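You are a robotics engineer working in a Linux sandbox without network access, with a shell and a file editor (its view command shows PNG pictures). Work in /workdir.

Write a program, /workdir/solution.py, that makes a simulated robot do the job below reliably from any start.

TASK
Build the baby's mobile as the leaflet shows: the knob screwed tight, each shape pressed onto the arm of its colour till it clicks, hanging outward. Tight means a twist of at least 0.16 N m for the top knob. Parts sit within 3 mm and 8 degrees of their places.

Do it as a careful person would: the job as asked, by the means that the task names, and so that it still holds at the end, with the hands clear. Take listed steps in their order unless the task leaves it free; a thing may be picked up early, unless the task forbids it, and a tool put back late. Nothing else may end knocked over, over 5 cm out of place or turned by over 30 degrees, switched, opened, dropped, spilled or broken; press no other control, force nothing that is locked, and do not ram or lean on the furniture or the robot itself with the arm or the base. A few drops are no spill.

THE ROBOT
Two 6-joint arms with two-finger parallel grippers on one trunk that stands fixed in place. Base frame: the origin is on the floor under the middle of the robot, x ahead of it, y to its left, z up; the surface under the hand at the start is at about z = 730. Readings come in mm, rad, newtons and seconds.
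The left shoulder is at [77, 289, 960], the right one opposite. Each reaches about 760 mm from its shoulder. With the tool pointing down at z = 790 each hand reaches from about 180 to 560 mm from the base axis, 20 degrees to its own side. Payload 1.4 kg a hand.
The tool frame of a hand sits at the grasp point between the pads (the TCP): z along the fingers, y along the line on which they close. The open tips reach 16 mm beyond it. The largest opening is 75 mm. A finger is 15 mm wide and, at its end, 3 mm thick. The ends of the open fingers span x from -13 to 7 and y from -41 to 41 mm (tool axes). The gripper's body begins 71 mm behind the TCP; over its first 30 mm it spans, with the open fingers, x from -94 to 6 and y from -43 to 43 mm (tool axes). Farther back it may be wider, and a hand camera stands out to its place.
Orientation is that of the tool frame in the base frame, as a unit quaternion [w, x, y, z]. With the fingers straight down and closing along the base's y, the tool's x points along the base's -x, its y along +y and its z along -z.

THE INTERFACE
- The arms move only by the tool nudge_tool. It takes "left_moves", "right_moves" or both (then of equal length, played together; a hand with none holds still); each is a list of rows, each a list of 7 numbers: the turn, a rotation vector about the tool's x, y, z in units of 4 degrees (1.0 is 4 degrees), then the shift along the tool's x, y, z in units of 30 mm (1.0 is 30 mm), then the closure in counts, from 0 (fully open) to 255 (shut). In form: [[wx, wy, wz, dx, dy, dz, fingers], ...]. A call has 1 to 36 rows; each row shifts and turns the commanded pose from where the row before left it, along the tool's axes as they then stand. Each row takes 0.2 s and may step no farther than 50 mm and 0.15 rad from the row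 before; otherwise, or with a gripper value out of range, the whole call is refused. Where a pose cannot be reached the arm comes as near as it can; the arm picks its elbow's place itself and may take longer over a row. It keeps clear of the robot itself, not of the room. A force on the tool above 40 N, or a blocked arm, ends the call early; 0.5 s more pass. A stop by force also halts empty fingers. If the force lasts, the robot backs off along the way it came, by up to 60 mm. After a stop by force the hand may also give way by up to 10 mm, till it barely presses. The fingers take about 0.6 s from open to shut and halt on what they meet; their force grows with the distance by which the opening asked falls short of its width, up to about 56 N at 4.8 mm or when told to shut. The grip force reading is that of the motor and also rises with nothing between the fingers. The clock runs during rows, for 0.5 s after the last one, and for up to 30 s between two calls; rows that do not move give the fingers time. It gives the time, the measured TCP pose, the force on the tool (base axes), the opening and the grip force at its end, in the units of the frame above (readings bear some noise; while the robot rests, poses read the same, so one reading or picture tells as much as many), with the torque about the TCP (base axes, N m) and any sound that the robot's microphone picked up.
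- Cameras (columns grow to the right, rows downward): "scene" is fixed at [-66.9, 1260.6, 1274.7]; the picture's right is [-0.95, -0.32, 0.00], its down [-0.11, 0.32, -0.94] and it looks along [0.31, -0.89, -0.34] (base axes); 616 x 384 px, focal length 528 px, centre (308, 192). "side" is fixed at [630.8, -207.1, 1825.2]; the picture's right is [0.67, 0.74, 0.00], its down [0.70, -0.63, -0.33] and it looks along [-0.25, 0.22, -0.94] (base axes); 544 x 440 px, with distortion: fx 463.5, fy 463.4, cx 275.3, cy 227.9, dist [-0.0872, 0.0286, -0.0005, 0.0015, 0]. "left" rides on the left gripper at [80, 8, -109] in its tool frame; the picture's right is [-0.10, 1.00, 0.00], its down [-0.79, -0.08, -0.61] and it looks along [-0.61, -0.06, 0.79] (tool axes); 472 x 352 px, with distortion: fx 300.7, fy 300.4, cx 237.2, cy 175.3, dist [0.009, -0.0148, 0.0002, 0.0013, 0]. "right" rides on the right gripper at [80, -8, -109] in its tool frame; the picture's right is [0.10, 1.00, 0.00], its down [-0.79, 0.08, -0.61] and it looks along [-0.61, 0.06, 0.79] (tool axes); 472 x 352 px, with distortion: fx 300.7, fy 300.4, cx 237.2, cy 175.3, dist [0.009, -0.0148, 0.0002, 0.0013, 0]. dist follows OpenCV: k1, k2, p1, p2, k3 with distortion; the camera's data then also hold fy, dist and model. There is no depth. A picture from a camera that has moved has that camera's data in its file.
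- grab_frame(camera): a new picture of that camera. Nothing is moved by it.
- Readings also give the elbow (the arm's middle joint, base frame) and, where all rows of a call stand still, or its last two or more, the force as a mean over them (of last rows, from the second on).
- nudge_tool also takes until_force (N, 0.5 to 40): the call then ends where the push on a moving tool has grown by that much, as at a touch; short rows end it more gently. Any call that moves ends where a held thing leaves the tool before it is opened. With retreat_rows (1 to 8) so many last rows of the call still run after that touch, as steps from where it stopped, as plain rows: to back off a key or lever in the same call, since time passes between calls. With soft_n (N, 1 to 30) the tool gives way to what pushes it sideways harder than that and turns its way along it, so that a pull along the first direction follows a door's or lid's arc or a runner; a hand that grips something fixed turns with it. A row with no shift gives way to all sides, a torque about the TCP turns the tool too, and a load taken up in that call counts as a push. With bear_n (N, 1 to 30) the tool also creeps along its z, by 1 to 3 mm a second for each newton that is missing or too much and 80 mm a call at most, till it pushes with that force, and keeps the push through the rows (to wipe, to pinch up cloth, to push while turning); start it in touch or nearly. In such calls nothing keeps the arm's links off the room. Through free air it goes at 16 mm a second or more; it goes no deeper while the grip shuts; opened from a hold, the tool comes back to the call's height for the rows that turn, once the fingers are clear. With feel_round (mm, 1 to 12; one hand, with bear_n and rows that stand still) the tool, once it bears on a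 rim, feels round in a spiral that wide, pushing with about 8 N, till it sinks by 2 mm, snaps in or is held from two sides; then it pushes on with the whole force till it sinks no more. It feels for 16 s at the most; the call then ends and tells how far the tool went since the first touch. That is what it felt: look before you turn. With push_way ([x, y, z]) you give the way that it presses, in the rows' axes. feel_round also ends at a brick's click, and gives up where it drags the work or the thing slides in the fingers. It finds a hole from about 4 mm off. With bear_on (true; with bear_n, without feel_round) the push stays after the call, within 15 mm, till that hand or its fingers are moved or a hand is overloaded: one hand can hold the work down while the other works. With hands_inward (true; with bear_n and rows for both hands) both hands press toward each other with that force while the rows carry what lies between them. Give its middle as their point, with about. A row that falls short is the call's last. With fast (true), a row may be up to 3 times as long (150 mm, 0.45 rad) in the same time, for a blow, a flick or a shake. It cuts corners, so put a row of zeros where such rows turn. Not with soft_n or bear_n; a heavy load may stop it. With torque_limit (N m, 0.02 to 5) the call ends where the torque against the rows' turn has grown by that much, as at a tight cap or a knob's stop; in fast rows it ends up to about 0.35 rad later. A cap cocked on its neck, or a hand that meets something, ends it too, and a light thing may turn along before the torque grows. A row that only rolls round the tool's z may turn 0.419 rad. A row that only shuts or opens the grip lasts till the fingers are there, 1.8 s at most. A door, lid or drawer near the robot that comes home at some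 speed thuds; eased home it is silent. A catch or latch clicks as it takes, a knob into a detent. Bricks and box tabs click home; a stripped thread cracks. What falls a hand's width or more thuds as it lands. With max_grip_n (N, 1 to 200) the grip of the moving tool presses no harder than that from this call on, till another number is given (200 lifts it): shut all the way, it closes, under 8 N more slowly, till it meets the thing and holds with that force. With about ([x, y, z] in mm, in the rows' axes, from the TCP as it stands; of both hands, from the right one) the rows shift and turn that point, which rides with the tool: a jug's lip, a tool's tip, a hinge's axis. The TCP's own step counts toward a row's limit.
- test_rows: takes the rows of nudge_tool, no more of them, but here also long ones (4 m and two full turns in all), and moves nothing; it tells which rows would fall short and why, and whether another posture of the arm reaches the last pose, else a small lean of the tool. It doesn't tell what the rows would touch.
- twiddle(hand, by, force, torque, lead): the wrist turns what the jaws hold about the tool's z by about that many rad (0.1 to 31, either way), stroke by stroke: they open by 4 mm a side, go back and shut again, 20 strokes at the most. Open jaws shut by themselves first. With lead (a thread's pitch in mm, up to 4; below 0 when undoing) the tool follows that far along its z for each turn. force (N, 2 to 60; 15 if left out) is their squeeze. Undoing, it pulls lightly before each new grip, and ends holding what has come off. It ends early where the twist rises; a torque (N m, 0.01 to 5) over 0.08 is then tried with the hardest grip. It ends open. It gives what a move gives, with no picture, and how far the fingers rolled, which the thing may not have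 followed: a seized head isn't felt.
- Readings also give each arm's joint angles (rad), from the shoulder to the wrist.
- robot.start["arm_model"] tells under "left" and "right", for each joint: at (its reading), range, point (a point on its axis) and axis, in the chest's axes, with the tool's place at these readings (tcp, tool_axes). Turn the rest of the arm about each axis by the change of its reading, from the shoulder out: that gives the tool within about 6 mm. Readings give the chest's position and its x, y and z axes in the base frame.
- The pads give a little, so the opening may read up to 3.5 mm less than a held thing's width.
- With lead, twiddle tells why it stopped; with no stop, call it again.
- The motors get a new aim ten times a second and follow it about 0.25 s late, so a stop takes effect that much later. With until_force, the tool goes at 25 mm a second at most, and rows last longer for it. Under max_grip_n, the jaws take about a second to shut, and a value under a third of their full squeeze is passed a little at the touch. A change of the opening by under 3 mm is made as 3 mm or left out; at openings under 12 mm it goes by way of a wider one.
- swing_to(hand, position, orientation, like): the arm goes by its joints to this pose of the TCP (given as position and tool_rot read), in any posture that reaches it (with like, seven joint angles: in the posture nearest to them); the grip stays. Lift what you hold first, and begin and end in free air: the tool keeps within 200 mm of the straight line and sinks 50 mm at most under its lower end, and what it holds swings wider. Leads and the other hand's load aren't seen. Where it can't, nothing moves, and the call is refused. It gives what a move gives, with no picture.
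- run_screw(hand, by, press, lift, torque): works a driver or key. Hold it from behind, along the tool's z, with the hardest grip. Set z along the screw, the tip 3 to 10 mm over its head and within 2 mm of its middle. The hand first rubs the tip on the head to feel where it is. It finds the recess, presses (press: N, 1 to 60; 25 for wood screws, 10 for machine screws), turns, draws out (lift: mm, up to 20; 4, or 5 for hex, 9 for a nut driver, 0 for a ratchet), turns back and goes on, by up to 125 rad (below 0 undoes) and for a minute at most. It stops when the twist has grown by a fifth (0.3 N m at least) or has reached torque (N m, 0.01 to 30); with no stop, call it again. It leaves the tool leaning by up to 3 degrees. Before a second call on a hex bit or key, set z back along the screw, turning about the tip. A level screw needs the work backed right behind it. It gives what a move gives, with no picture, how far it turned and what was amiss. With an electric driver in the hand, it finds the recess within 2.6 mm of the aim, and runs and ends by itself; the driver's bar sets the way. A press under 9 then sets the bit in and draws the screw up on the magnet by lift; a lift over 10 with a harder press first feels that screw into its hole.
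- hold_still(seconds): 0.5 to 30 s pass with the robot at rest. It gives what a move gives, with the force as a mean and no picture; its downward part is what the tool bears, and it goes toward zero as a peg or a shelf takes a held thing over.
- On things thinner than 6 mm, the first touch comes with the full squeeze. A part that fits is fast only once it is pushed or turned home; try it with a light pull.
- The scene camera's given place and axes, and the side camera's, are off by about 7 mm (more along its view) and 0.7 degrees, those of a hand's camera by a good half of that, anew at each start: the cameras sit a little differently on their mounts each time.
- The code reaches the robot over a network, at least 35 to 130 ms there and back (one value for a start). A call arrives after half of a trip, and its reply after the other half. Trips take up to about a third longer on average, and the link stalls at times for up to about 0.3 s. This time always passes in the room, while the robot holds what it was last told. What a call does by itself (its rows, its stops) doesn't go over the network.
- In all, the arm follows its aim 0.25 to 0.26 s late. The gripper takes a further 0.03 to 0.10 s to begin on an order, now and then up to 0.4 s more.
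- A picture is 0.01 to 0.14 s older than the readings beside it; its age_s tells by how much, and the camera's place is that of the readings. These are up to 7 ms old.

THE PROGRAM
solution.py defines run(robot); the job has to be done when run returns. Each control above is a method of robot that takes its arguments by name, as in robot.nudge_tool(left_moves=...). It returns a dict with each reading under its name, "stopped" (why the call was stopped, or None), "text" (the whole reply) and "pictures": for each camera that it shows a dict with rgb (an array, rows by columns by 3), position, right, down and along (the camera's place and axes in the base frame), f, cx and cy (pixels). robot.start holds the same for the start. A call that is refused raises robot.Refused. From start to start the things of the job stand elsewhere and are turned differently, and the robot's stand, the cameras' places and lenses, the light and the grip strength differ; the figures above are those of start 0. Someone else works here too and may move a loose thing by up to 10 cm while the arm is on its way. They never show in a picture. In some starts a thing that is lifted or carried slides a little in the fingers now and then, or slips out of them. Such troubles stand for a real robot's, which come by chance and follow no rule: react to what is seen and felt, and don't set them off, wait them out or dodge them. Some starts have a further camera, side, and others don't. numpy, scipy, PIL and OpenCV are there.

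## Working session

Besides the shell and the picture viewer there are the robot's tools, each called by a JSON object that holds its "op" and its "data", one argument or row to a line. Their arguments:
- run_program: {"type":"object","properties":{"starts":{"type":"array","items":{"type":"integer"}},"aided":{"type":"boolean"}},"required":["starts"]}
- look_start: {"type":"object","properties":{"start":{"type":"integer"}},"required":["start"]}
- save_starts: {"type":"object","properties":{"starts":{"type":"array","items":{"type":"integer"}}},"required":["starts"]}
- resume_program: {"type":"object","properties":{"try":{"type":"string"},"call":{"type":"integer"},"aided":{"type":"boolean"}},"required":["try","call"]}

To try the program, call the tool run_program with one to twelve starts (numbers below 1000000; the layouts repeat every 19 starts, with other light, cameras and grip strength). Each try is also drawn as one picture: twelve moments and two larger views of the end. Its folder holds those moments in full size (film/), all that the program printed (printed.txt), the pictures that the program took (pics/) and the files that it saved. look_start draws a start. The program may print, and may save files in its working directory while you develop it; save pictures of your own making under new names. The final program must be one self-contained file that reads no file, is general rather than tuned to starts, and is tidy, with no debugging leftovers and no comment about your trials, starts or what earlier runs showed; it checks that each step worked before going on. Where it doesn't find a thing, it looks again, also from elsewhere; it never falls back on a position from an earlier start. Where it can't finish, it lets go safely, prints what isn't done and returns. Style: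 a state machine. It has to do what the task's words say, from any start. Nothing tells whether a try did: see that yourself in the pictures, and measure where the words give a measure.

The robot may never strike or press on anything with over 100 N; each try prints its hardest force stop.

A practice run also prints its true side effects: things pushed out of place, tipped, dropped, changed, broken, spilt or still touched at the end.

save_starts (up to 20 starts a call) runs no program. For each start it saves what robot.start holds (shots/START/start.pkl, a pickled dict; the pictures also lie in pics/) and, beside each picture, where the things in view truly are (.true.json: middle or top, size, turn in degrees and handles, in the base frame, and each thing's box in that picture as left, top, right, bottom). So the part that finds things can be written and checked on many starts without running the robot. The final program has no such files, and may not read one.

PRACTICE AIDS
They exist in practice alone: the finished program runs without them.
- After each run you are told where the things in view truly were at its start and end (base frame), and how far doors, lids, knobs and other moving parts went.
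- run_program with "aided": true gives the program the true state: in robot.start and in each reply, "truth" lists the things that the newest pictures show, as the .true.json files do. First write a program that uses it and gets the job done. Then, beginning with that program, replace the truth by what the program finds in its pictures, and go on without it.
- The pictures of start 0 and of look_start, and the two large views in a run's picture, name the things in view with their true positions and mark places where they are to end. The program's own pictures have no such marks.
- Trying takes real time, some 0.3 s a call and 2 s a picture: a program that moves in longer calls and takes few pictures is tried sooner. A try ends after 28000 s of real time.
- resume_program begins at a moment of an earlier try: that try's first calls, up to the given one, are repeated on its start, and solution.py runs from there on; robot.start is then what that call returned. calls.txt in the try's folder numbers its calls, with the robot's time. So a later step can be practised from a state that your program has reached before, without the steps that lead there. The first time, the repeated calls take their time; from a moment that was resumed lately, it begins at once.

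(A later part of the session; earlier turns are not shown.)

```bash
cd /workdir && cat src/d_est.py src/f_plan.py
```

```text
# ---------------------------------------------------------------------------------------------------------------------
# What is known: a Kalman filter over the things' poses and the arms' errors

BASE_ERROR = np.diag(np.array([14, 4, 6, 0.3 * DEGREE, 0.5 * DEGREE, 0.3 * DEGREE]) ** 2)
JOINT_ERROR = np.diag((np.array([0.7, 0.9, 1.2, 2.3, 2.3, 2.3]) * DEGREE) ** 2)
SLACK = spread(0.7, 0.7, 0.14, 0.14)
PLAY = spread(0.2, 0.2, 0.05, 0.05)


class World:
    """Each entry of the state has six numbers: a twist on a pose, or an amount for each joint of an arm.

    A thing's pose is kept relative to its parent: None for the room, a side for a hand, or another thing. An arm's
    true pose follows from its readings by the errors of its base, its joints' offsets, their sag under weight and a
    slack that stands for all the rest and is forgotten as the arm moves on.
    """

    def __init__(self):
        errors = [(side, error) for side in SIDES for error in ("base", "offset", "sag", "slack", "camera")]
        self.slot = {key: slice(6 * k, 6 * k + 6) for k, key in enumerate(errors + list(MODELS))}
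        self.cov = np.zeros((6 * len(self.slot),) * 2)
        self.value, self.parent, self.joints, self.opening = {}, {}, {}, {}
        self.clutter, self.best_view = [], {}
        for side in SIDES:
            self.reset((side, "base"), frame((0, 0, -2.5), LEFT * -0.7 * DEGREE), BASE_ERROR)
            self.reset((side, "offset"), np.zeros(6), JOINT_ERROR)
            self.reset((side, "sag"), np.array([0, 0.03, 0.06, 0.5, 1.1, 0]) * DEGREE,
                       np.diag((np.array([0, 0.04, 0.1, 0.4, 0.5, 0]) * DEGREE) ** 2))
            self.reset((side, "slack"), np.eye(4), SLACK)
            self.reset((side, "camera"), camera_mount(side), spread(2.6, 5, 0.3, 0.3))
            self.parent[side, "camera"] = side

    def __contains__(self, name):
        return name in self.parent

    def things(self):
        return [name for name in MODELS if name in self]

    def children(self, parent):
        return [name for name in self.things() if self.parent[name] == parent]

    def root(self, name):
        """The thing that this one is built on, or itself."""
        return self.root(self.parent[name]) if self.parent[name] in MODELS else name

    def reset(self, key, value, cov):
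        slot = self.slot[key]
        self.value[key] = value
        self.cov[slot], self.cov[:, slot] = 0, 0
        self.cov[slot, slot] = cov

    def add(self, name, parent, pose, cov):
        self.parent[name], self.best_view[name] = parent, 0
        self.reset(name, pose, cov)

    def forget(self, name):
        for child in self.children(name):
            self.forget(child)
        self.parent.pop(name, None)

    def loosen(self, key, cov):
        self.cov[self.slot[key], self.slot[key]] += cov

    def distrust(self, side):
        self.loosen((side, "base"), 0.2 * BASE_ERROR)
        self.loosen((side, "offset"), 0.2 * JOINT_ERROR)

    def read(self, side, joints, opening):
        """Takes in an arm's new readings."""
        travel = norm(joints - self.joints.get(side, joints))
        self.joints[side], self.opening[side] = joints, opening
        if travel > 0.002:
            key, kept = (side, "slack"), np.exp(-travel / 0.7)
            self.value[key] = untwist(kept * twist(self.value[key]))
            self.cov[self.slot[key]] *= kept
            self.cov[:, self.slot[key]] *= kept
            self.loosen(key, (1 - kept ** 2) * SLACK + min(1.0, travel / 0.03) * PLAY)

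    def base(self, side):
        return frame(SHOULDERS[side]) @ self.value[side, "base"] @ frame(-SHOULDERS[side])

    def bend(self, side, joints):
        return self.value[side, "offset"] + self.value[side, "sag"] * weight_torques(side, joints)

    def joints_for(self, side, pose):
        """The readings at which the tool truly has this pose."""
        true = arm_joints(side, inverse(self.base(side)) @ pose @ inverse(self.value[side, "slack"]))
        return true - self.bend(side, true - self.value[side, "offset"])

    def rough_joints(self, side, poses):
        """As joints_for, for an array of poses and to within a degree."""
        return arm_joints(side, inverse(self.base(side)) @ poses) - self.bend(side, self.joints[side])

    def chain(self, side, joints):
        """Where the joints and the tool truly are at these readings."""
        base = self.base(side)
        points, axes, tool = arm_chain(side, joints + self.bend(side, joints))
        return carried(base, points), axes @ base[:3, :3].T, base @ tool @ self.value[side, "slack"]

    def pose(self, key):
        if key is None:
            return np.eye(4)
        if key in SIDES:
            return self.chain(key, self.joints[key])[2]
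        return self.pose(self.parent[key]) @ self.value[key]

    def relative(self, viewer, key):
        return inverse(self.pose(viewer)) @ self.pose(key)

    def slope(self, key):
        """How the pose of a thing, a tool or a camera changes with the state, as a twist in its own frame."""
        slope = np.zeros((6, len(self.cov)))
        if key in SIDES:
            points, axes, tool = self.chain(key, self.joints[key])
            by_joint = adjoint(inverse(tool)) @ np.hstack([np.cross(points, axes), axes]).T
            slope[:, self.slot[key, "base"]] = adjoint(inverse(tool) @ self.base(key) @ frame(SHOULDERS[key]))
            slope[:, self.slot[key, "offset"]] = by_joint
            slope[:, self.slot[key, "sag"]] = by_joint * weight_torques(key, self.joints[key])
            slope[:, self.slot[key, "slack"]] = np.eye(6)
        elif key is not None:
            slope = adjoint(inverse(self.value[key])) @ self.slope(self.parent[key])
            slope[:, self.slot[key]] = np.eye(6)
        return slope

    def relative_slope(self, viewer, key):
        return self.slope(key) - adjoint(self.relative(key, viewer)) @ self.slope(viewer)

    def doubt(self, viewer, key):
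        """The covariance of one pose as seen from another."""
        slope = self.relative_slope(viewer, key)
        return slope @ self.cov @ slope.T

    def attach(self, name, parent, cov):
        """From now on the thing moves with another parent; cov tells how far it may have shifted in the change."""
        slope, pose, slot = self.relative_slope(parent, name), self.relative(parent, name), self.slot[name]
        self.cov[slot] = slope @ self.cov
        self.cov[:, slot] = self.cov @ slope.T
        self.parent[name], self.value[name] = parent, pose
        self.loosen(name, cov)

    def observe(self, viewer, key, pose, information, gradient=np.zeros(6)):
        """Takes in a measurement of one pose as seen from another: the Hessian and gradient of its cost near pose."""
        before, change = dict(self.value), np.zeros(len(self.cov))
        for _ in range(3):
            slope = self.relative_slope(viewer, key)
            reach = self.cov @ slope.T
            gain = reach @ np.linalg.inv(np.eye(6) + information @ slope @ reach)
            change = -gain @ (gradient + information @ (between(pose, self.relative(viewer, key)) - slope @ change))
            for entry, value in before.items():
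                step = change[self.slot[entry]]
                self.value[entry] = value + step if value.ndim == 1 else value @ untwist(step)
        self.cov -= gain @ information @ reach.T
        self.cov = (self.cov + self.cov.T) / 2

    def ground(self, points):
        """The height of the board or the table under each point."""
        if "board" not in self:
            return np.full(points.shape[:-1], BOARD_Z)
        on_board = (np.abs(carried(inverse(self.value["board"]), points)[..., :2]) < BOARD_HALF).all(-1)
        return np.where(on_board, BOARD_Z, TABLE_Z)


# ---------------------------------------------------------------------------------------------------------------------
# Keeping clear

STAND = np.array([-300.0, -460.0, 790.0]), np.array([165.0, 460.0, 858.0])
LEVERS = np.array([700, 700, 520, 320, 260, 170])  # how far a joint may move any point of the arm, for each rad
FAR = 60.0


class Pieces:
    """A union of convex pieces, each given by its corners."""

    def __init__(self, pieces):
        planes = [np.unique(ConvexHull(corners).equations.round(3), axis=0) for corners in pieces]
        self.corners, self.planes = np.concatenate(pieces), np.concatenate(planes)
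        self.starts = np.cumsum([0] + [len(each) for each in planes[:-1]])

    def distance(self, points):
        return np.maximum.reduceat(self.planes[:, :3] @ points.T + self.planes[:, 3:], self.starts).min(0)


def build_gripper():
    sections = finger_sections(0, 1)
    sections[-1][:, 2] = FINGER_REACH
    root = np.concatenate([sections[0], sections[0] - (0, 0, 14), sections[1]])
    finger = Pieces([np.concatenate(sections[2:]), np.concatenate(sections[1:3]) - (3, 0, 0), root])
    camera = put(frame((66, 0, -114), LEFT * 38 * DEGREE), box(-13, 13, -19, 19, -13, 13))
    body = [box(-96, 11, -51, 51, -109, -57), put(shift(-44), cylinder(31, -200, -90, 8)), camera,
            box(-20, 66, -12, 12, -126, -110)]
    return finger, Pieces([solid[0] for solid in body])


FINGER_PIECES, BODY_PIECES = build_gripper()


def finger_distance(points, opening):
    """How far points of the tool frame are from the fingers."""
    return FINGER_PIECES.distance(np.column_stack([points[:, 0], np.abs(points[:, 1]) - opening / 2, points[:, 2]]))


def gripper_distance(points, opening):
    return np.minimum(finger_distance(points, opening), BODY_PIECES.distance(points))


def gripper_corners(opening):
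    finger = FINGER_PIECES.corners + (0, opening / 2, 0)
    return np.concatenate([finger, finger * (1, -1, 1), BODY_PIECES.corners])


def link_balls(points, axes, sign):
    """Centres of balls that cover an arm from its shoulder to its wrist, and their radii."""
    lines = [np.linspace(points[k], points[k + 1], count, endpoint=False) for k, count in ((1, 5), (2, 6), (3, 2))]
    centres = np.vstack(lines + [points[4], points[4] + 55 * sign * axes[4]])
    return centres, np.array([55.0] * 9 + [48.0] * 2 + [42.0] * 4)


class Obstacles:
    """All that one arm has to keep clear of, with what it holds; poses may put things elsewhere, or nowhere."""

    def __init__(self, world, side, poses=None, other_arm=True):
        self.world, self.side = world, side
        poses = {name: world.pose(name) for name in world.things()} | (poses or {})
        clouds, balls = [np.zeros((1, 3))], [(centre[None], np.array([radius])) for centre, radius in world.clutter]
        for name, pose in poses.items():
            holder = world.parent[world.root(name)] if name in world else None
            if pose is not None and holder != side and (other_arm or holder is None):
                shell = MODELS[name].shell
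                clouds.append(carried(pose, shell[shell[:, 2] > 1] if name == "board" else shell))
        held = [carried(world.relative(side, name), MODELS[name].shell[::len(MODELS[name].shell) // 250 + 1])
                for name in world.things() if world.parent[world.root(name)] == side]
        self.load = np.concatenate(held) if held else None
        if other_arm:
            other = OTHER[side]
            points, axes, tool = world.chain(other, world.joints[other])
            clouds.append(carried(tool, gripper_model(round(world.opening[other])).shell))
            balls += [link_balls(points, axes, SIDES[other]),
                      (carried(tool, np.array([(66.0, 0, -114), (20, 0, -118), (-82, 0, -100)])), np.array([24.0, 20, 25]))]
        self.points = np.concatenate(clouds)
        self.tree = cKDTree(self.points)
        self.centres = np.concatenate([centres for centres, _ in balls] + [[(0, 0, 0)]])
        self.radii = np.concatenate([radii for _, radii in balls] + [[0]])

    def off_ground(self, points):
        return points[:, 2] - self.world.ground(points)

    def off_fixed(self, points):
        """Distance from the robot's stand, from clutter and from the other arm's links."""
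        stand = norm(np.maximum(np.maximum(STAND[0] - points, points - STAND[1]), 0), axis=1)
        return np.minimum(stand, (norm(points[:, None] - self.centres, axis=2) - self.radii).min(1))

    def roomy(self, tools, opening):
        """A quick and rough test of many poses of the tool: whether the gripper may be clear there."""
        balls = np.array([(0, opening / 2, 8, 22), (0, -opening / 2, 8, 22), (-15, 0, -35, 40), (-44, 0, -85, 62),
                          (-44, 0, -165, 52), (66, 0, -114, 34)])
        centres = (balls[:, :3] @ tools[:, :3, :3].transpose(0, 2, 1) + tools[:, None, :3, 3]).reshape(-1, 3)
        room = np.minimum(self.tree.query(centres, distance_upper_bound=70)[0], self.off_ground(centres))
        return (np.minimum(room, self.off_fixed(centres)).reshape(-1, len(balls)) > balls[:, 3]).all(1)

    def gaps(self, joints, opening):
        """The least gaps of the gripper to the ground, of the gripper to things, of the rest of the arm and of its load."""
        points, axes, tool = self.world.chain(self.side, joints)
        corners = carried(tool, gripper_corners(opening))
        near = carried(inverse(tool), self.points)
        near = near[(np.abs(near - (-8, 0, -92)) < np.array([92, 65, 108]) + FAR / 2).all(1)]
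        gripper = min(gripper_distance(near, opening).min(initial=FAR / 2),
                      (gripper_distance(carried(inverse(tool), self.centres), opening) - self.radii).min())
        centres, radii = link_balls(points, axes, SIDES[self.side])
        links = np.minimum(self.tree.query(centres, distance_upper_bound=120)[0], self.off_ground(centres))
        links = np.minimum(links, self.off_fixed(centres)) - radii
        rest, load = min(links[1:].min(), self.off_fixed(corners).min()), FAR
        if self.load is not None:
            held = carried(tool, self.load)
            load = min(self.tree.query(held, distance_upper_bound=FAR)[0].min(), self.off_ground(held).min(),
                       self.off_fixed(held).min())
        return np.array([self.off_ground(corners).min(), gripper, rest, load])

    def spare(self, joints, opening, margins):
        """By how much the gaps exceed these margins."""
        return (self.gaps(joints, opening) - margins).min() if leeway(joints) > -0.03 else -FAR

    def free(self, start, end, opening, margins):
        """Whether the joints can go straight from start to end."""
        length, done = LEVERS @ np.abs(end - start) + 1e-6, 0.0
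        while done < length:
            spare = self.spare(start + (end - start) * done / length, opening, margins)
            if spare < 0:
                return False
            done += 1.6 * (spare + max(2.0, 0.7 * margins.min()))
        return True

    def route(self, start, end, opening, margin=14.0):
        """Waypoints in joint space from start to end, or None. Two trees grow toward each other, then get pruned."""
        margins = np.minimum(margin, np.minimum(self.gaps(start, opening), self.gaps(end, opening)) - 1)
        if self.free(start, end, opening, margins):
            return [start, end]
        trees = [[[start]], [[end]]]
        for attempt in range(260):
            growing, other = trees[attempt % 2], trees[1 - attempt % 2]
            aim = start + (end - start) * RANDOM.uniform(-0.1, 1.1) + (0, -0.25, -0.1, 0.2, 0, 0)
            aim = np.clip(aim + RANDOM.normal(0, 0.15 + attempt / 400, 6), LOWEST + 0.05, HIGHEST - 0.05)
            branch = min(growing, key=lambda path: LEVERS @ np.abs(path[-1] - aim))
            for part in (1, 0.4, 0.15):
                tip = branch[-1] + part * (aim - branch[-1])
                if self.spare(tip, opening, margins) > 0 and self.free(tip, branch[-1], opening, margins):
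                    growing.append(branch + [tip])
                    partner = min(other, key=lambda path: LEVERS @ np.abs(path[-1] - tip))
                    if self.free(tip, partner[-1], opening, margins):
                        path = growing[-1] + partner[::-1]
                        return self.pruned(path if attempt % 2 == 0 else path[::-1], opening, margins)
                    break
        return None

    def pruned(self, path, opening, margins):
        for _ in range(2):
            fine = np.concatenate([np.linspace(a, b, 3, endpoint=False) for a, b in zip(path, path[1:])] + [path[-1:]])
            path, k = [fine[0]], 0
            while k < len(fine) - 1:
                k = next((j for j in range(len(fine) - 1, k + 1, -1) if self.free(fine[k], fine[j], opening, margins)), k + 1)
                path.append(fine[k])
            path = path[::-1]
        return path


# ---------------------------------------------------------------------------------------------------------------------
# Grasps

Grasps = namedtuple("Grasps", "tools widths pinches costs")
FINGER_PLAY = 5.0  # how far each finger stands off a thing before and after it is gripped
# For each kind of part: the point that is pinched, the width there, the azimuths of the fingers' line, and a cost.
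EVERY_15 = range(0, 360, 15)
PINCHES = {
    "foot": [((0, 0, 36), 44.4, EVERY_15, 0)],
    "mast": [((0, 0, z), width, range(start, 360, 60), cost + abs(z - 95) / 80)
             for z in (70, 95, 120, 145) for width, start, cost in ((20.1, 0, 0), (23.2, 30, 0.3))],
    "disc": [((0, 0, 5.5), 52, EVERY_15, 0)],
    "arm": [((0, 0, 6), 32.4, (60, 120, 240, 300), 0)] + [((x, 0, 6), 17.8, (90, 270), 0.4) for x in (-34, 34)],
    "knob": [((0, 0, 12), 29.2, EVERY_15, 0)],
    "shape": [((0, 0, 8), 18, (90 + turn, 270 + turn), abs(turn) / 60) for turn in (0, -20, 20, -40, 40)]}
# Where on the pads the pinched point may lie (x and z in the tool frame), and a cost.
PAD_POINTS = [(0, 7, 0), (0, 10, 0.1), (0.5, 12.5, 0.2), (3, 9, 0.3), (3, 12.5, 0.4), (-2.5, 12.5, 0.4)]


def kind(name):
    return "arm" if name in ARMS else "shape" if name in SHAPES else name


@lru_cache(maxsize=None)
def grasps_of(name):
    """The tool's poses in the part's frame at which only the pads touch it."""
    shell, found = MODELS[name].shell[::2], []
    if name == "foot":
        shell = np.concatenate([shell, MODELS["mast"].shell[::2] + (BOSS_TOP - SOCKET_DEPTH) * UP])
    for point, width, azimuths, cost in PINCHES[kind(name)]:
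        for azimuth in azimuths:
            for pitch in range(0, 360, 10):
                for x, z, pad_cost in PAD_POINTS:
                    tool = frame(point) @ spin(UP, azimuth - 90) @ spin(LEFT, pitch) @ shift(-x, 0, -z)
                    near = carried(inverse(tool), shell)
                    if BODY_PIECES.distance(near[::3]).min() > 6 and min(
                            finger_distance(near, width + extra).min() for extra in (1.6, 2 * FINGER_PLAY)) > 0.3:
                        found.append((tool, width, point, cost + pad_cost))
    return Grasps(*(np.array(column, float) for column in zip(*found)))


def posture_cost(joints):
    """Grows as the joints near their limits; infinite beyond them."""
    room = leeway(joints)
    return np.where(room > 0.05, 0.08 / np.maximum(room, 0.05), np.inf)


Transfer = namedtuple("Transfer", "side grasp width pinch goal cost")
BACK_OFF = 45.0  # how far along its fingers a hand comes in to a grasp, and leaves it
LIFT = 35.0
GRASP_GAPS = np.array([0.8, 2.5, 10, -FAR])


class Planner:
    """Chooses the hand and the grasp with which a part can be taken at one pose and put down at another."""

    def __init__(self, world, name):
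        self.world, self.name, self.grasps = world, name, grasps_of(name)
        self.obstacles = {side: Obstacles(world, side, dict.fromkeys([name] + world.children(name)), other_arm=False)
                          for side in SIDES}
        self.checked = {}

    def costs(self, side, pose, rise):
        """For each grasp, how awkward it is at this pose of the part, by the arm's reach and the ground alone."""
        tools = pose @ self.grasps.tools
        cost = np.max([posture_cost(self.world.rough_joints(side, each))
                       for each in (tools, shift(z=rise) @ tools, tools @ shift(z=-BACK_OFF))], 0)
        lowest = (tools[:, 2, :3] @ gripper_corners(0).T).min(1) + tools[:, 2, 3]
        lowest -= np.abs(tools[:, 2, 1]) * (self.grasps.widths / 2 + FINGER_PLAY)
        ground = self.world.ground(carried(pose, MODELS[self.name].middle))
        return np.where(lowest > ground - 12, cost + 0.2 * (lowest < ground + 1.5) + 2 * (lowest < ground + 0.8), np.inf)

    def clear(self, side, pose, rise, k):
        """Whether the hand is clear of everything at this grasp, on its way in and on its way up."""
        key = side, pose.tobytes(), k
        if key not in self.checked:
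            tool, opening = pose @ self.grasps.tools[k], self.grasps.widths[k] + 2 * FINGER_PLAY
            poses = [tool] + [way for part in (0.3, 0.65, 1)
                              for way in (tool @ shift(z=-part * BACK_OFF), shift(z=part * rise) @ tool)]
            self.checked[key] = all(self.obstacles[side].spare(self.world.joints_for(side, each), opening, GRASP_GAPS) > 0
                                    for each in poses)
        return self.checked[key]

    def transfer(self, start, goals, rise, liking, sides=SIDES):
        """The best transfer from start to one of the goals, or None; liking gives further costs of the grasps."""
        options = []
        for side in sides:
            taking = self.grasps.costs + self.costs(side, start, LIFT)
            for goal in goals:
                costs = taking + self.costs(side, goal, rise) + liking(side, start, goal, self.grasps)
                options += [(costs[k], side, goal, k) for k in np.flatnonzero(np.isfinite(costs))]
        for cost, side, goal, k in sorted(options, key=lambda option: option[0])[:1500]:
            if self.clear(side, start, LIFT, k) and self.clear(side, goal, rise, k):
                return Transfer(side, self.grasps.tools[k], self.grasps.widths[k], self.grasps.pinches[k], goal, cost)
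        return None
```

```bash
cd /workdir && cat src/e_vis.py
```

```text
# ---------------------------------------------------------------------------------------------------------------------
# Seeing

# Hue in degrees, saturation and least brightness of each colour; a later entry overrides an earlier one.
PALETTE = [("green", (62, 148), (0.12, 1), 0.04), ("wood", (26, 52), (0.26, 1), 0.27), ("white", (-15, 75), (0, 0.26), 0.4),
           ("white", (-15, 345), (0, 0.12), 0.45), ("pink", (-15, 19), (0.17, 1), 0.2), ("red", (-15, 19), (0.62, 1), 0.12),
           ("orange", (19, 34), (0.66, 1), 0.2), ("yellow", (42.5, 60), (0.6, 1), 0.22), ("teal", (150, 186), (0.28, 1), 0.08),
           ("blue", (186, 235), (0.28, 1), 0.08), ("purple", (250, 345), (0.18, 1), 0.08)]
LAST_ROW = 262  # farther down, a hand's camera sees little but its own gripper
SWELL = 0.3  # pixels
RANDOM = np.random.default_rng(1)

Outline = namedtuple("Outline", "points round normals outer colours lengths share")
Match = namedtuple("Match", "pose information gradient support filled clean surprise length share")


class Picture:
    """A picture without its lens's distortion, with a colour's number for each pixel."""

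    def __init__(self, shot):
        self.focal = np.array([shot["f"], shot.get("fy", shot["f"])])
        self.centre = np.array([shot["cx"], shot["cy"]]) - 0.5
        lens = np.array([[self.focal[0], 0, self.centre[0]], [0, self.focal[1], self.centre[1]], [0, 0, 1]])
        rgb = np.asarray(shot["rgb"], np.float32) / 255
        maps = cv2.initUndistortRectifyMap(lens, np.array(shot.get("dist", [0.0] * 5)), None, lens, rgb.shape[1::-1],
                                           cv2.CV_32FC1)
        self.rgb = cv2.remap(rgb, *maps, cv2.INTER_CUBIC, borderMode=cv2.BORDER_REPLICATE).clip(0, 1)
        self.light = 255 * self.rgb
        self.size = np.array([rgb.shape[1], LAST_ROW])
        hue, saturation, value = cv2.split(cv2.cvtColor(cv2.GaussianBlur(self.rgb, (0, 0), 0.7), cv2.COLOR_RGB2HSV))
        hue = (hue + 15) % 360 - 15
        self.vivid = (saturation > 0.68) & (value > 0.2) & (hue > 32)
        self.labels = np.zeros(hue.shape, np.uint8)
        for colour, (hue0, hue1), (saturation0, saturation1), least in PALETTE:
            fits = (hue >= hue0) & (hue < hue1) & (saturation >= saturation0) & (saturation <= saturation1)
            self.labels[fits & (value > least)] = COLOURS.index(colour)
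        self.blurs = {}

    def pixels(self, points):
        return points[..., :2] / np.maximum(points[..., 2:], 1e-3) * self.focal + self.centre

    def rays(self, pixels):
        flat = (np.atleast_2d(pixels) - self.centre) / self.focal
        return np.column_stack([flat, np.ones(len(flat))])

    def shows(self, pixels, border=3):
        return ((pixels > border) & (pixels < self.size - 1 - border)).all(-1)

    def share_of(self, colours, pixels, blur):
        """How much there is of each colour round the pixel that goes with it; pixels is (tries, colours, 2)."""
        shares = np.zeros(pixels.shape[:2], np.float32)
        for colour in np.unique(colours):
            if (colour, blur) not in self.blurs:
                self.blurs[colour, blur] = cv2.GaussianBlur((self.labels == colour).astype(np.float32), (0, 0), blur)
            at = np.ascontiguousarray(pixels[:, colours == colour], np.float32)
            shares[:, colours == colour] = cv2.remap(self.blurs[colour, blur], at, None, cv2.INTER_LINEAR,
                                                     borderMode=cv2.BORDER_REPLICATE)
        return shares

    def project(self, outline, pose):
        """The outline's pixels, and how they move with a twist of the pose."""
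        seen = carried(pose, outline.points)
        by_point = np.concatenate([np.tile(np.eye(2), (len(seen), 1, 1)), -(seen[:, :2] / seen[:, 2:])[:, :, None]], 2)
        by_shift = by_point * (self.focal / seen[:, 2:])[:, :, None] @ pose[:3, :3]
        slopes = np.concatenate([by_shift, np.cross(outline.points[:, None], by_shift)], 2)
        slopes[outline.round, :, 5] = 0
        return self.pixels(seen), slopes

    def outline(self, model, pose, screens):
        """The samples of the model's edges that show in the picture; screens are meshes that may hide them."""
        seen = carried(pose, model.points)
        facing = np.einsum("nki,ni->nk", model.normals[model.sides], inverse(pose)[:3, 3] - model.points) > 0
        outer = facing[:, 0] != facing[:, 1]
        keep = np.flatnonzero((outer | (model.sharp & facing[:, 0])) & (seen[:, 2] > 15))
        keep = keep[first_hit(seen[keep, :2] / seen[keep, 2:], carried(pose, model.verts), model.faces) > seen[keep, 2] - 0.3]
        whole = max(1, outer[keep].sum())
        keep = keep[self.shows(self.pixels(seen[keep]))]
        for screen in screens:
            keep = keep[first_hit(seen[keep, :2] / seen[keep, 2:], *screen) > seen[keep, 2] - 1.0]
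        along = self.pixels(seen[keep] + model.steps[keep] @ pose[:3, :3].T) - self.pixels(seen[keep])
        lengths = norm(along, axis=1) + 1e-9
        normals = along[:, ::-1] * (1, -1) / lengths[:, None] * np.where(facing[keep, 0], -1, 1)[:, None]
        colours = model.colours[np.where(facing[keep, 0], model.sides[keep, 0], model.sides[keep, 1])]
        return Outline(model.points[keep], model.round[keep], normals, outer[keep], colours, np.minimum(lengths, 6),
                       outer[keep].sum() / whole)

    def edges(self, outline, pixels, reach):
        """For each sample, how far along its normal the likeliest edge lies, and that edge's contrast."""
        steps = np.arange(-np.ceil(2.5 * reach + 3), np.ceil(2.5 * reach + 3) + 0.1, 0.5)
        at = (pixels[:, None] + outline.normals[:, None] * steps[:, None]).astype(np.float32)
        aside = (0.8 * outline.normals[:, None, ::-1] * (1, -1)).astype(np.float32)
        profile = sum(cv2.remap(self.light, at + k * aside, None, cv2.INTER_CUBIC, borderMode=cv2.BORDER_REPLICATE)
                      for k in (-1, 0, 1)) / 3
        contrast = norm(profile[:, 4:] - profile[:, 2:-2], axis=2)[:, :-2]
        contrast = np.pad(contrast, ((0, 0), (3, 3)))
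        own = self.share_of(outline.colours, at.transpose(1, 0, 2), 0.6).T
        agreement = (0.3 + np.roll(own, 3, 1)) * (1.3 - np.roll(own, -3, 1))
        peaks = (contrast > np.roll(contrast, 1, 1)) & (contrast >= np.roll(contrast, -1, 1))
        score = peaks * np.sqrt(contrast) * np.exp(-0.5 * (steps / (1.3 * reach)) ** 2)
        best = (score * np.where(outline.outer[:, None], agreement, 1))[:, 4:-4].argmax(1) + 4
        before, top, after = (contrast[np.arange(len(best)), best + k] for k in (-1, 0, 1))
        offset = steps[best] + (0.25 * (before - after) / np.minimum(before - 2 * top + after, -1e-6)).clip(-0.5, 0.5)
        return offset, top * peaks[np.arange(len(best)), best]

    def search(self, model, pose, cov, screens):
        """Brings the model's silhouette roughly over the patch of its colours, within what cov allows."""
        guess, stiffness, reach = pose, np.linalg.inv(cov), None
        for blur in (16, 8, 4, 4, 2, 2):
            outline = self.outline(model, guess, screens)
            pick = np.flatnonzero(outline.outer)
            pick = pick[::len(pick) // 70 + 1]
            if len(pick) < 6:
                break
            pixels, slopes = (part[pick] for part in self.project(outline, guess))
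            motion = np.einsum("nki,nkj->ij", slopes, slopes) / (2 * len(pick))
            if np.trace(motion @ cov) < (0.8 * blur) ** 2:
                continue
            scatter = 1.7 * cov if reach is None else np.linalg.inv(stiffness + motion / reach ** 2)
            tries = RANDOM.standard_normal((500, 6)) @ np.linalg.cholesky(scatter).T * RANDOM.uniform(0.2, 1.2, (500, 1))
            tries[0] = 0
            at, step = pixels + np.einsum("nki,ti->tnk", slopes, tries), outline.normals[pick] * blur
            colours = outline.colours[pick]
            score = (self.share_of(colours, at - step, blur) - self.share_of(colours, at + step, blur)).mean(1)
            away = tries + between(pose, guess)
            score = 30 * score / max(score.max(), 0.02) - 0.5 * np.einsum("ti,ij,tj->t", away, stiffness, away)
            guess, reach = guess @ untwist(tries[np.argsort(score)[-4:]].mean(0)), 0.8 * blur
        return guess

    def match(self, model, pose, cov, screens):
        """Fits the model's edges to the picture's, from a pose with this covariance. None if too little of it shows."""
        cov = cov + spread(0.02, 0.02, 0.01, 0.01)
        guess, stiffness = self.search(model, pose, cov, screens), np.linalg.inv(cov)
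        for reach in (2.5, 1.8, 1.2, 0.9, 0.8):
            if reach in (2.5, 1.2):
                outline = self.outline(model, guess, screens)
                if outline.lengths[outline.outer].sum() < 30:
                    return None
            pixels, slopes = self.project(outline, guess)
            offset, contrast = self.edges(outline, pixels, reach)
            slopes = np.einsum("nk,nki->ni", outline.normals, slopes)
            trust = outline.lengths * np.clip((contrast - 2.5) / 12, 0, 1) * np.where(outline.outer, 1, 0.5 / reach)
            trust /= 0.35 ** 2 * max(6, trust.sum() / 35)
            away, step, swell = between(pose, guess), np.zeros(6), 0.0
            for scale in (1.0, 0.6, 0.45):
                weights = trust / (1 + ((offset - slopes @ step - swell * outline.outer) / (scale * reach)) ** 2)
                # Blur swells or shrinks the whole silhouette alike, which must not be taken for a change of distance.
                swelling = weights * outline.outer / (weights @ outline.outer + 1 / SWELL ** 2)
                weighted = slopes * weights[:, None] - np.outer(swelling, (weights * outline.outer) @ slopes)
                information = weighted.T @ slopes
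                step = np.linalg.solve(information + stiffness, weighted.T @ offset - stiffness @ away)
                swell = swelling @ (offset - slopes @ step)
            guess, offset = guess @ untwist(step), offset - slopes @ step
        counted = outline.lengths * outline.outer * (outline.colours != COLOURS.index("steel"))
        inside, outside = self.share_of(outline.colours, pixels + np.multiply.outer((-1.8, 2.5), outline.normals), 0.6)
        support, filled, clean = (counted @ value / max(counted.sum(), 1) for value in
                                  ((np.abs(offset) < 0.9) & (contrast > 4), inside > 0.35, outside < 0.5))
        away = between(pose, guess)
        return Match(guess, information, -weighted.T @ offset, support, filled, clean,
                     away @ stiffness @ away, counted.sum(), outline.share)

    def slip(self, model, pose, screens):
        """A twist along the model's slide with which its few telling edges fit clearly better, or None."""
        outline, slide = self.outline(model, pose, screens), np.array(model.slide, float)
        motion = self.project(outline, pose)[1] @ slide
        weights = outline.lengths * (np.sum(motion * outline.normals, 1) / (norm(motion, axis=1) + 1e-9)) ** 2
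        telling = weights > 0.25 * outline.lengths
        if weights[telling].sum() < 8:
            return None
        parts = np.linspace(-1, 1, 121)
        at = np.array([self.pixels(carried(pose @ untwist(part * slide), outline.points[telling])) for part in parts])
        normals, colours = outline.normals[telling], outline.colours[telling]
        inner, outer = (cv2.remap(self.light, (at + k * normals).astype(np.float32), None, cv2.INTER_LINEAR,
                                  borderMode=cv2.BORDER_REPLICATE) for k in (-0.8, 0.8))
        parted = self.share_of(colours, at - 1.8 * normals, 0.6) * (1 - self.share_of(colours, at + 2.2 * normals, 0.6))
        evidence = np.clip((norm(inner - outer, axis=2) - 4) / 30, 0, 1) * np.where(outline.outer[telling], 0.4 + parted, 0.5)
        score = (evidence * self.shows(at)) @ weights[telling]
        best = score.argmax()
        clearly = score[best] > 1.5 * score[57:64].max() + 3 and score[best] > 0.35 * weights[telling].sum()
        return parts[best] * slide if clearly else None


def convincing(match, least=0.6):
    return (match is not None and match.surprise < 30 and match.support >= least
            and 2 * match.support + match.filled >= 3 * least and match.filled >= least - 0.35)


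def merit(match):
    return 2 * match.support + match.filled + match.clean - 0.005 * match.surprise


def rest_doubt(world, name, pose):
    """How sure the height and tilt are of a thing that has been found to lie at about this pose."""
    model, to_board = MODELS[name], inverse(world.pose("board")) @ pose
    inside = (BOARD_HALF - np.abs(carried(to_board, np.vstack([model.mass_centre, model.shell]))[:, :2])).min(1)
    level = inside[0] > 12 or inside.max() < -8
    if name in SHAPES or not level:
        return spread(40, 5, 10, 0.5 if name == "knob" else 30, pose[2, :3])
    return spread(40, 0.5, 0.5, 0.5 if name == "knob" and abs(pose[2, 2]) > 0.9 else 30, pose[2, :3])


class Sight:
    """One picture of a hand's camera, and what it tells the world."""

    def __init__(self, world, side, shot):
        self.world, self.side, self.camera, self.picture = world, side, (side, "camera"), Picture(shot)
        self.matches, self.missed = {}, {}
        self.fingers = self.cover(side, self.gripper(side), self.gripper(side).faces)

    def gripper(self, side):
        return gripper_model(round(2 * self.world.opening[side]) / 2)

    def screens(self, name, pose):
        """The meshes, in the camera's frame, of all that may stand before a thing at this pose."""
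        centre, radius = carried(pose, MODELS[name].middle), MODELS[name].radius
        others = [(other, MODELS[other]) for other in self.world.things() if other != name]
        screens, view = [], inverse(self.world.pose(self.camera))
        for other, model in others + [(side, self.gripper(side)) for side in SIDES]:
            place = view @ self.world.pose(other)
            middle = carried(place, model.middle)
            angles = [np.arcsin(r / norm(c)) if r < norm(c) else np.pi for c, r in ((centre, radius), (middle, model.radius))]
            if np.arccos(np.clip(unit(centre) @ unit(middle), -1, 1)) < sum(angles) + 0.05:
                screens.append((carried(place, model.verts), model.faces))
        return screens

    def take(self, name, match):
        self.world.observe(self.camera, name, match.pose, match.information, match.gradient)
        self.matches[name] = match
        self.world.best_view[name] = max(self.world.best_view.get(name, 0), match.length * match.support)

    def unslip(self, name, match):
        """Moves a part along its slide if it fits better there, and gives the match to go on with."""
        model, world = MODELS[name], self.world
        slip = model.slide and self.picture.slip(model, match.pose, self.screens(name, match.pose))
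        if slip is not None:
            to_ends = np.outer(model.slide, model.slide)
            pose = match.pose @ untwist(slip)
            better = self.picture.match(model, pose, world.doubt(self.camera, name) + to_ends / 900, self.screens(name, pose))
            if convincing(better) and better.support > match.support:
                world.value[name] = world.value[name] @ untwist(slip)
                world.loosen(name, to_ends / 4)
                return better
        return match

    def calibrate_mount(self):
        """Measures the camera's seat on the hand from the outline of the empty fingers."""
        match = self.picture.match(self.gripper(self.side), self.world.relative(self.camera, self.side),
                                   self.world.doubt(self.camera, self.side), [])
        if match is not None and match.support > 0.55 and match.surprise < 30:
            self.take(self.side, match)

    def in_view(self, name):
        points = carried(self.world.relative(self.camera, name), MODELS[name].cloud[:150])
        return np.mean(self.picture.shows(self.picture.pixels(points)) & (points[:, 2] < 750))

    def compare(self, name, extra=0):
        pose = self.world.relative(self.camera, name)
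        return self.picture.match(MODELS[name], pose, self.world.doubt(self.camera, name) + extra, self.screens(name, pose))

    def recapture(self, name, loose, cov):
        """Seeks a thing near its place, supposing that loose, which it is or belongs to, has shifted as cov says."""
        to_thing = adjoint(self.world.relative(name, loose))
        match = self.compare(name, to_thing @ cov @ to_thing.T)
        if not convincing(match, 0.7):
            return False
        self.world.loosen(loose, cov)
        self.take(name, match)
        return True

    def realign(self):
        """Seeks the board supposing that less is known of the arm's errors than the world holds."""
        trial = copy.deepcopy(self.world)
        trial.distrust(self.side)
        pose = trial.relative(self.camera, "board")
        match = self.picture.match(MODELS["board"], pose, trial.doubt(self.camera, "board"), self.screens("board", pose))
        if convincing(match, 0.72) and match.length > 250:
            self.world.distrust(self.side)
            self.take("board", match)

    def on_plane(self, pixels, z):
        camera = self.world.pose(self.camera)
        rays = self.picture.rays(pixels) @ camera[:3, :3].T
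        return camera[:3, 3] + rays * ((z - camera[2, 3]) / np.minimum(rays[:, 2], -1e-3))[:, None]

    def cover(self, key, model, faces):
        """The pixels that these faces of a model cover."""
        mask = np.zeros(self.picture.labels.shape, np.uint8)
        corners = carried(self.world.relative(self.camera, key), model.verts)[faces]
        for triangle in self.picture.pixels(corners[corners[:, :, 2].min(1) > 25]).round().astype(np.int32):
            cv2.fillConvexPoly(mask, triangle, 1)
        return mask > 0

    def patches(self, colour, but=None):
        """The patches of a colour that no known thing but one accounts for: pixels, middle and area of each."""
        mask = (self.picture.labels == colour) & ~self.fingers
        for name in self.world.things():
            model = MODELS[name]
            if name != but and colour in model.colours and mask.any() and self.in_view(name) > 0:
                mask &= ~self.cover(name, model, model.faces[model.colours == colour])
        mask = cv2.morphologyEx(mask[:LAST_ROW].astype(np.uint8), cv2.MORPH_OPEN, np.ones((3, 3), np.uint8))
        count, numbers, stats, centres = cv2.connectedComponentsWithStats(mask)
        for k in np.flatnonzero(stats[1:, cv2.CC_STAT_AREA] >= 60) + 1:
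            middle = self.on_plane(centres[k], BOARD_Z + 8)[0]
            depth = carried(inverse(self.world.pose(self.camera)), middle)[2]
            if depth < 640 and 150 < middle[0] < 860 and abs(middle[1]) < 800:
                area = stats[k, cv2.CC_STAT_AREA] * (depth / self.picture.focal[0]) ** 2
                yield np.argwhere(numbers == k)[:, ::-1], middle, area

    def guesses(self, name, patch):
        """Resting poses in which the thing would cover this patch, the best first: score, oddness and pose of each."""
        model, view = MODELS[name], inverse(self.world.pose(self.camera))
        cloud, colours = model.cloud[:220], model.colours[model.cloud_faces[:220]]
        own = colours == model.main_colour
        anchor, spots = cloud[own].mean(0), patch[::len(patch) // 50 + 1]
        near = 1 + 2 * np.sqrt(len(patch) / own.sum())
        posts = carried(self.world.pose("board"), np.array([(x, y, POST_HEIGHT + 1) for x, y in POSTS]))
        tries = []
        for rank, rest in enumerate(model.rests()):
            height = carried(rest, anchor)[2]
            ground = self.world.ground(self.on_plane(patch.mean(0), BOARD_Z + height))[0]
            middle = self.on_plane(patch.mean(0), ground + height)[0]
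            lying = frame(-anchor @ rest[:3, :3].T, rest[:3, :3])
            yaws = range(0, model.yaw_period if abs(rest[2, 2]) > 0.99 else 360, 10)
            tries.append((rest[2, 0] ** 2 < 0.7 if name in SHAPES else rank > 0,
                          [frame(middle) @ spin(UP, yaw) @ lying for yaw in yaws]))
        if name in SHAPES:
            middle = self.on_plane(patch.mean(0), posts[0, 2] + anchor[2])[0]
            tries += [(False, [frame(post) @ spin(UP, yaw) @ spin(LEFT, 5) for yaw in range(0, 360, 10)])
                      for post in posts if norm((post - middle)[:2]) < 55]
        found = []
        for odd, poses in tries:
            pixels = np.array([self.picture.pixels(carried(view @ pose, cloud)) for pose in poses])
            columns, rows = np.clip(pixels, 0, self.picture.size - 1).astype(int).transpose(2, 0, 1)
            shown = self.picture.shows(pixels) & ~self.fingers[rows, columns]
            inside = np.sum(self.picture.share_of(colours, pixels, 1) * shown, 1) / (0.7 * shown.sum(1) + 0.3 * len(cloud))
            gaps = np.array([cKDTree(each[own]).query(spots)[0] for each in pixels])
            score = inside * np.exp(-(gaps / near) ** 2).mean(1)
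            peaks = np.flatnonzero((score >= np.roll(score, 1)) & (score >= np.roll(score, -1)))
            found += [(score[k] - 0.03 * odd, odd, poses[k]) for k in peaks[np.argsort(-score[peaks])[:2]]]
        return sorted(found, key=lambda guess: -guess[0])

    def find(self, name, to_beat=0.0):
        """Seeks a loose part anywhere in the picture, and enters it in the world if it is there."""
        model, view, best = MODELS[name], inverse(self.world.pose(self.camera)), None
        least, most = PATCH_AREAS[kind(name)]
        for patch, _, area in self.patches(model.main_colour, name):
            guesses = self.guesses(name, patch) if least < area < most else []
            for score, odd, pose in guesses[:5]:
                if score < max(0.3, 0.75 * guesses[0][0]):
                    break
                cov = spread(4, 7, 10 if name in SHAPES else 4, 12 if model.yaw_period < 360 else 8, pose[2, :3])
                match = self.picture.match(model, view @ pose, cov, self.screens(name, view @ pose))
                if convincing(match, 0.78) and match.share > 0.6 and match.clean > 0.6:
                    if merit(match) - 0.1 * odd > to_beat:
                        to_beat, best = merit(match) - 0.1 * odd, (pose, match)
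        if best is not None:
            pose, match = best
            self.world.add(name, None, pose, rest_doubt(self.world, name, pose))
            self.take(name, match)
            better = self.unslip(name, match)
            if better is not match:
                self.take(name, better)
        return best is not None

    def blobs(self, mask, least):
        """The pixels of each large patch of a mask, the largest first."""
        mask = cv2.morphologyEx((mask & ~self.fingers)[:LAST_ROW].astype(np.uint8), cv2.MORPH_OPEN, np.ones((3, 3), np.uint8))
        count, numbers, stats, _ = cv2.connectedComponentsWithStats(mask)
        sizes = stats[1:, cv2.CC_STAT_AREA]
        return [np.argwhere(numbers == k + 1)[:, ::-1] for k in np.argsort(-sizes) if sizes[k] >= least]

    def felt(self):
        """Points of the board's felt."""
        blobs = self.blobs(self.picture.labels == COLOURS.index("green"), 1500)
        points = self.on_plane(np.concatenate(blobs + [np.zeros((0, 2))])[::5], BOARD_Z)
        return points[(points[:, 0] > 120) & (points[:, 0] < 800) & (np.abs(points[:, 1]) < 800)]

    def find_leaflet(self):
        """Takes the near edge of each large white patch for the leaflet's lower edge, till the leaflet fits."""
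        view = inverse(self.world.pose(self.camera))
        for blob in self.blobs(self.picture.labels == COLOURS.index("white"), 2500):
            points = self.on_plane(blob, TABLE_Z)
            edge = points[points[:, 0] < np.percentile(points[:, 0], 0.3) + 25]
            for aside in (0, -110, 110) if 450 < edge[0, 0] < 950 else ():
                pose = frame((edge[:, 0].mean() - 12, (edge[:, 1].min() + edge[:, 1].max()) / 2 + aside, TABLE_Z))
                cov = np.diag(np.array([15, 55, 0.5, 0.3 * DEGREE, 1 * DEGREE, 4 * DEGREE]) ** 2)
                match = self.picture.match(MODELS["leaflet"], view @ pose, cov, self.screens("leaflet", view @ pose))
                if convincing(match) and match.length > 300 and match.information[1, 1] > 0.5:
                    self.world.add("leaflet", None, pose, cov)
                    self.take("leaflet", match)
                    return

    def note_clutter(self):
        """Takes each large vivid patch beside the board for a heap that the arms have to keep off."""
        for blob in self.blobs(self.picture.vivid, 1200):
            points = self.on_plane(blob, TABLE_Z + 45)
            (x, y), radius = cv2.minEnclosingCircle(points[:, :2].astype(np.float32))
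            centre = np.array([x, y, TABLE_Z])
            if 60 < radius < 190 and x > 300 and self.world.ground(centre) == TABLE_Z:
                self.world.clutter.append((centre, 115.0))

    def follow(self, name):
        """Refines a known thing's pose, and seeks it again if it has moved. Notes it as missed if it ought to show."""
        world, match = self.world, self.compare(name) if self.in_view(name) > 0.08 else None
        if match is None:
            return
        loose = name in PARTS and world.parent[name] is None and not world.children(name)
        if convincing(match):
            doubtful = loose and match.support < 0.85 and match.share > 0.7 and match.length > 0.8 * world.best_view[name]
            if not (doubtful and self.find(name, merit(match) + 0.15)):
                self.take(name, match if world.children(name) else self.unslip(name, match))
        elif name == "board":
            self.realign()
        elif name in PARTS and match.share > 0.25 and match.length > 70:
            root = world.root(name)
            up = world.pose(root)[2, :3]
            if world.parent[root] in SIDES:
                found = self.recapture(name, root, spread(5, 5, 12, 12))
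            elif loose:
                found = self.find(name) or self.recapture(name, name, spread(8, 3, 8, 15, up))
            else:
                found = self.recapture(name, root, spread(6, 0.5, 0.7, 8, up))
            if not found:
                self.missed[name] = match

    def study(self, skip=()):
        """Follows all known things, the surest first, and seeks the parts that aren't known."""
        for name in sorted(self.world.things(), key=lambda n: (n != "board", np.trace(self.world.doubt(self.camera, n)))):
            if name not in skip:
                self.follow(name)
        for name, match in self.missed.items():
            loose = name in PARTS and self.world.parent[name] is None and not self.world.children(name)
            if loose and match.filled < 0.35 and match.support < 0.6 and match.share > 0.45:
                self.world.forget(name)
        for name in PARTS:
            if name not in self.world:
                self.find(name)


# The least and the most that each kind of part shows of its main colour, in square mm.
PATCH_AREAS = {"foot": (6000, 24000), "mast": (1500, 9000), "disc": (350, 3600), "arm": (500, 3600), "knob": (300, 1500),
               "shape": (250, 4500)}
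```

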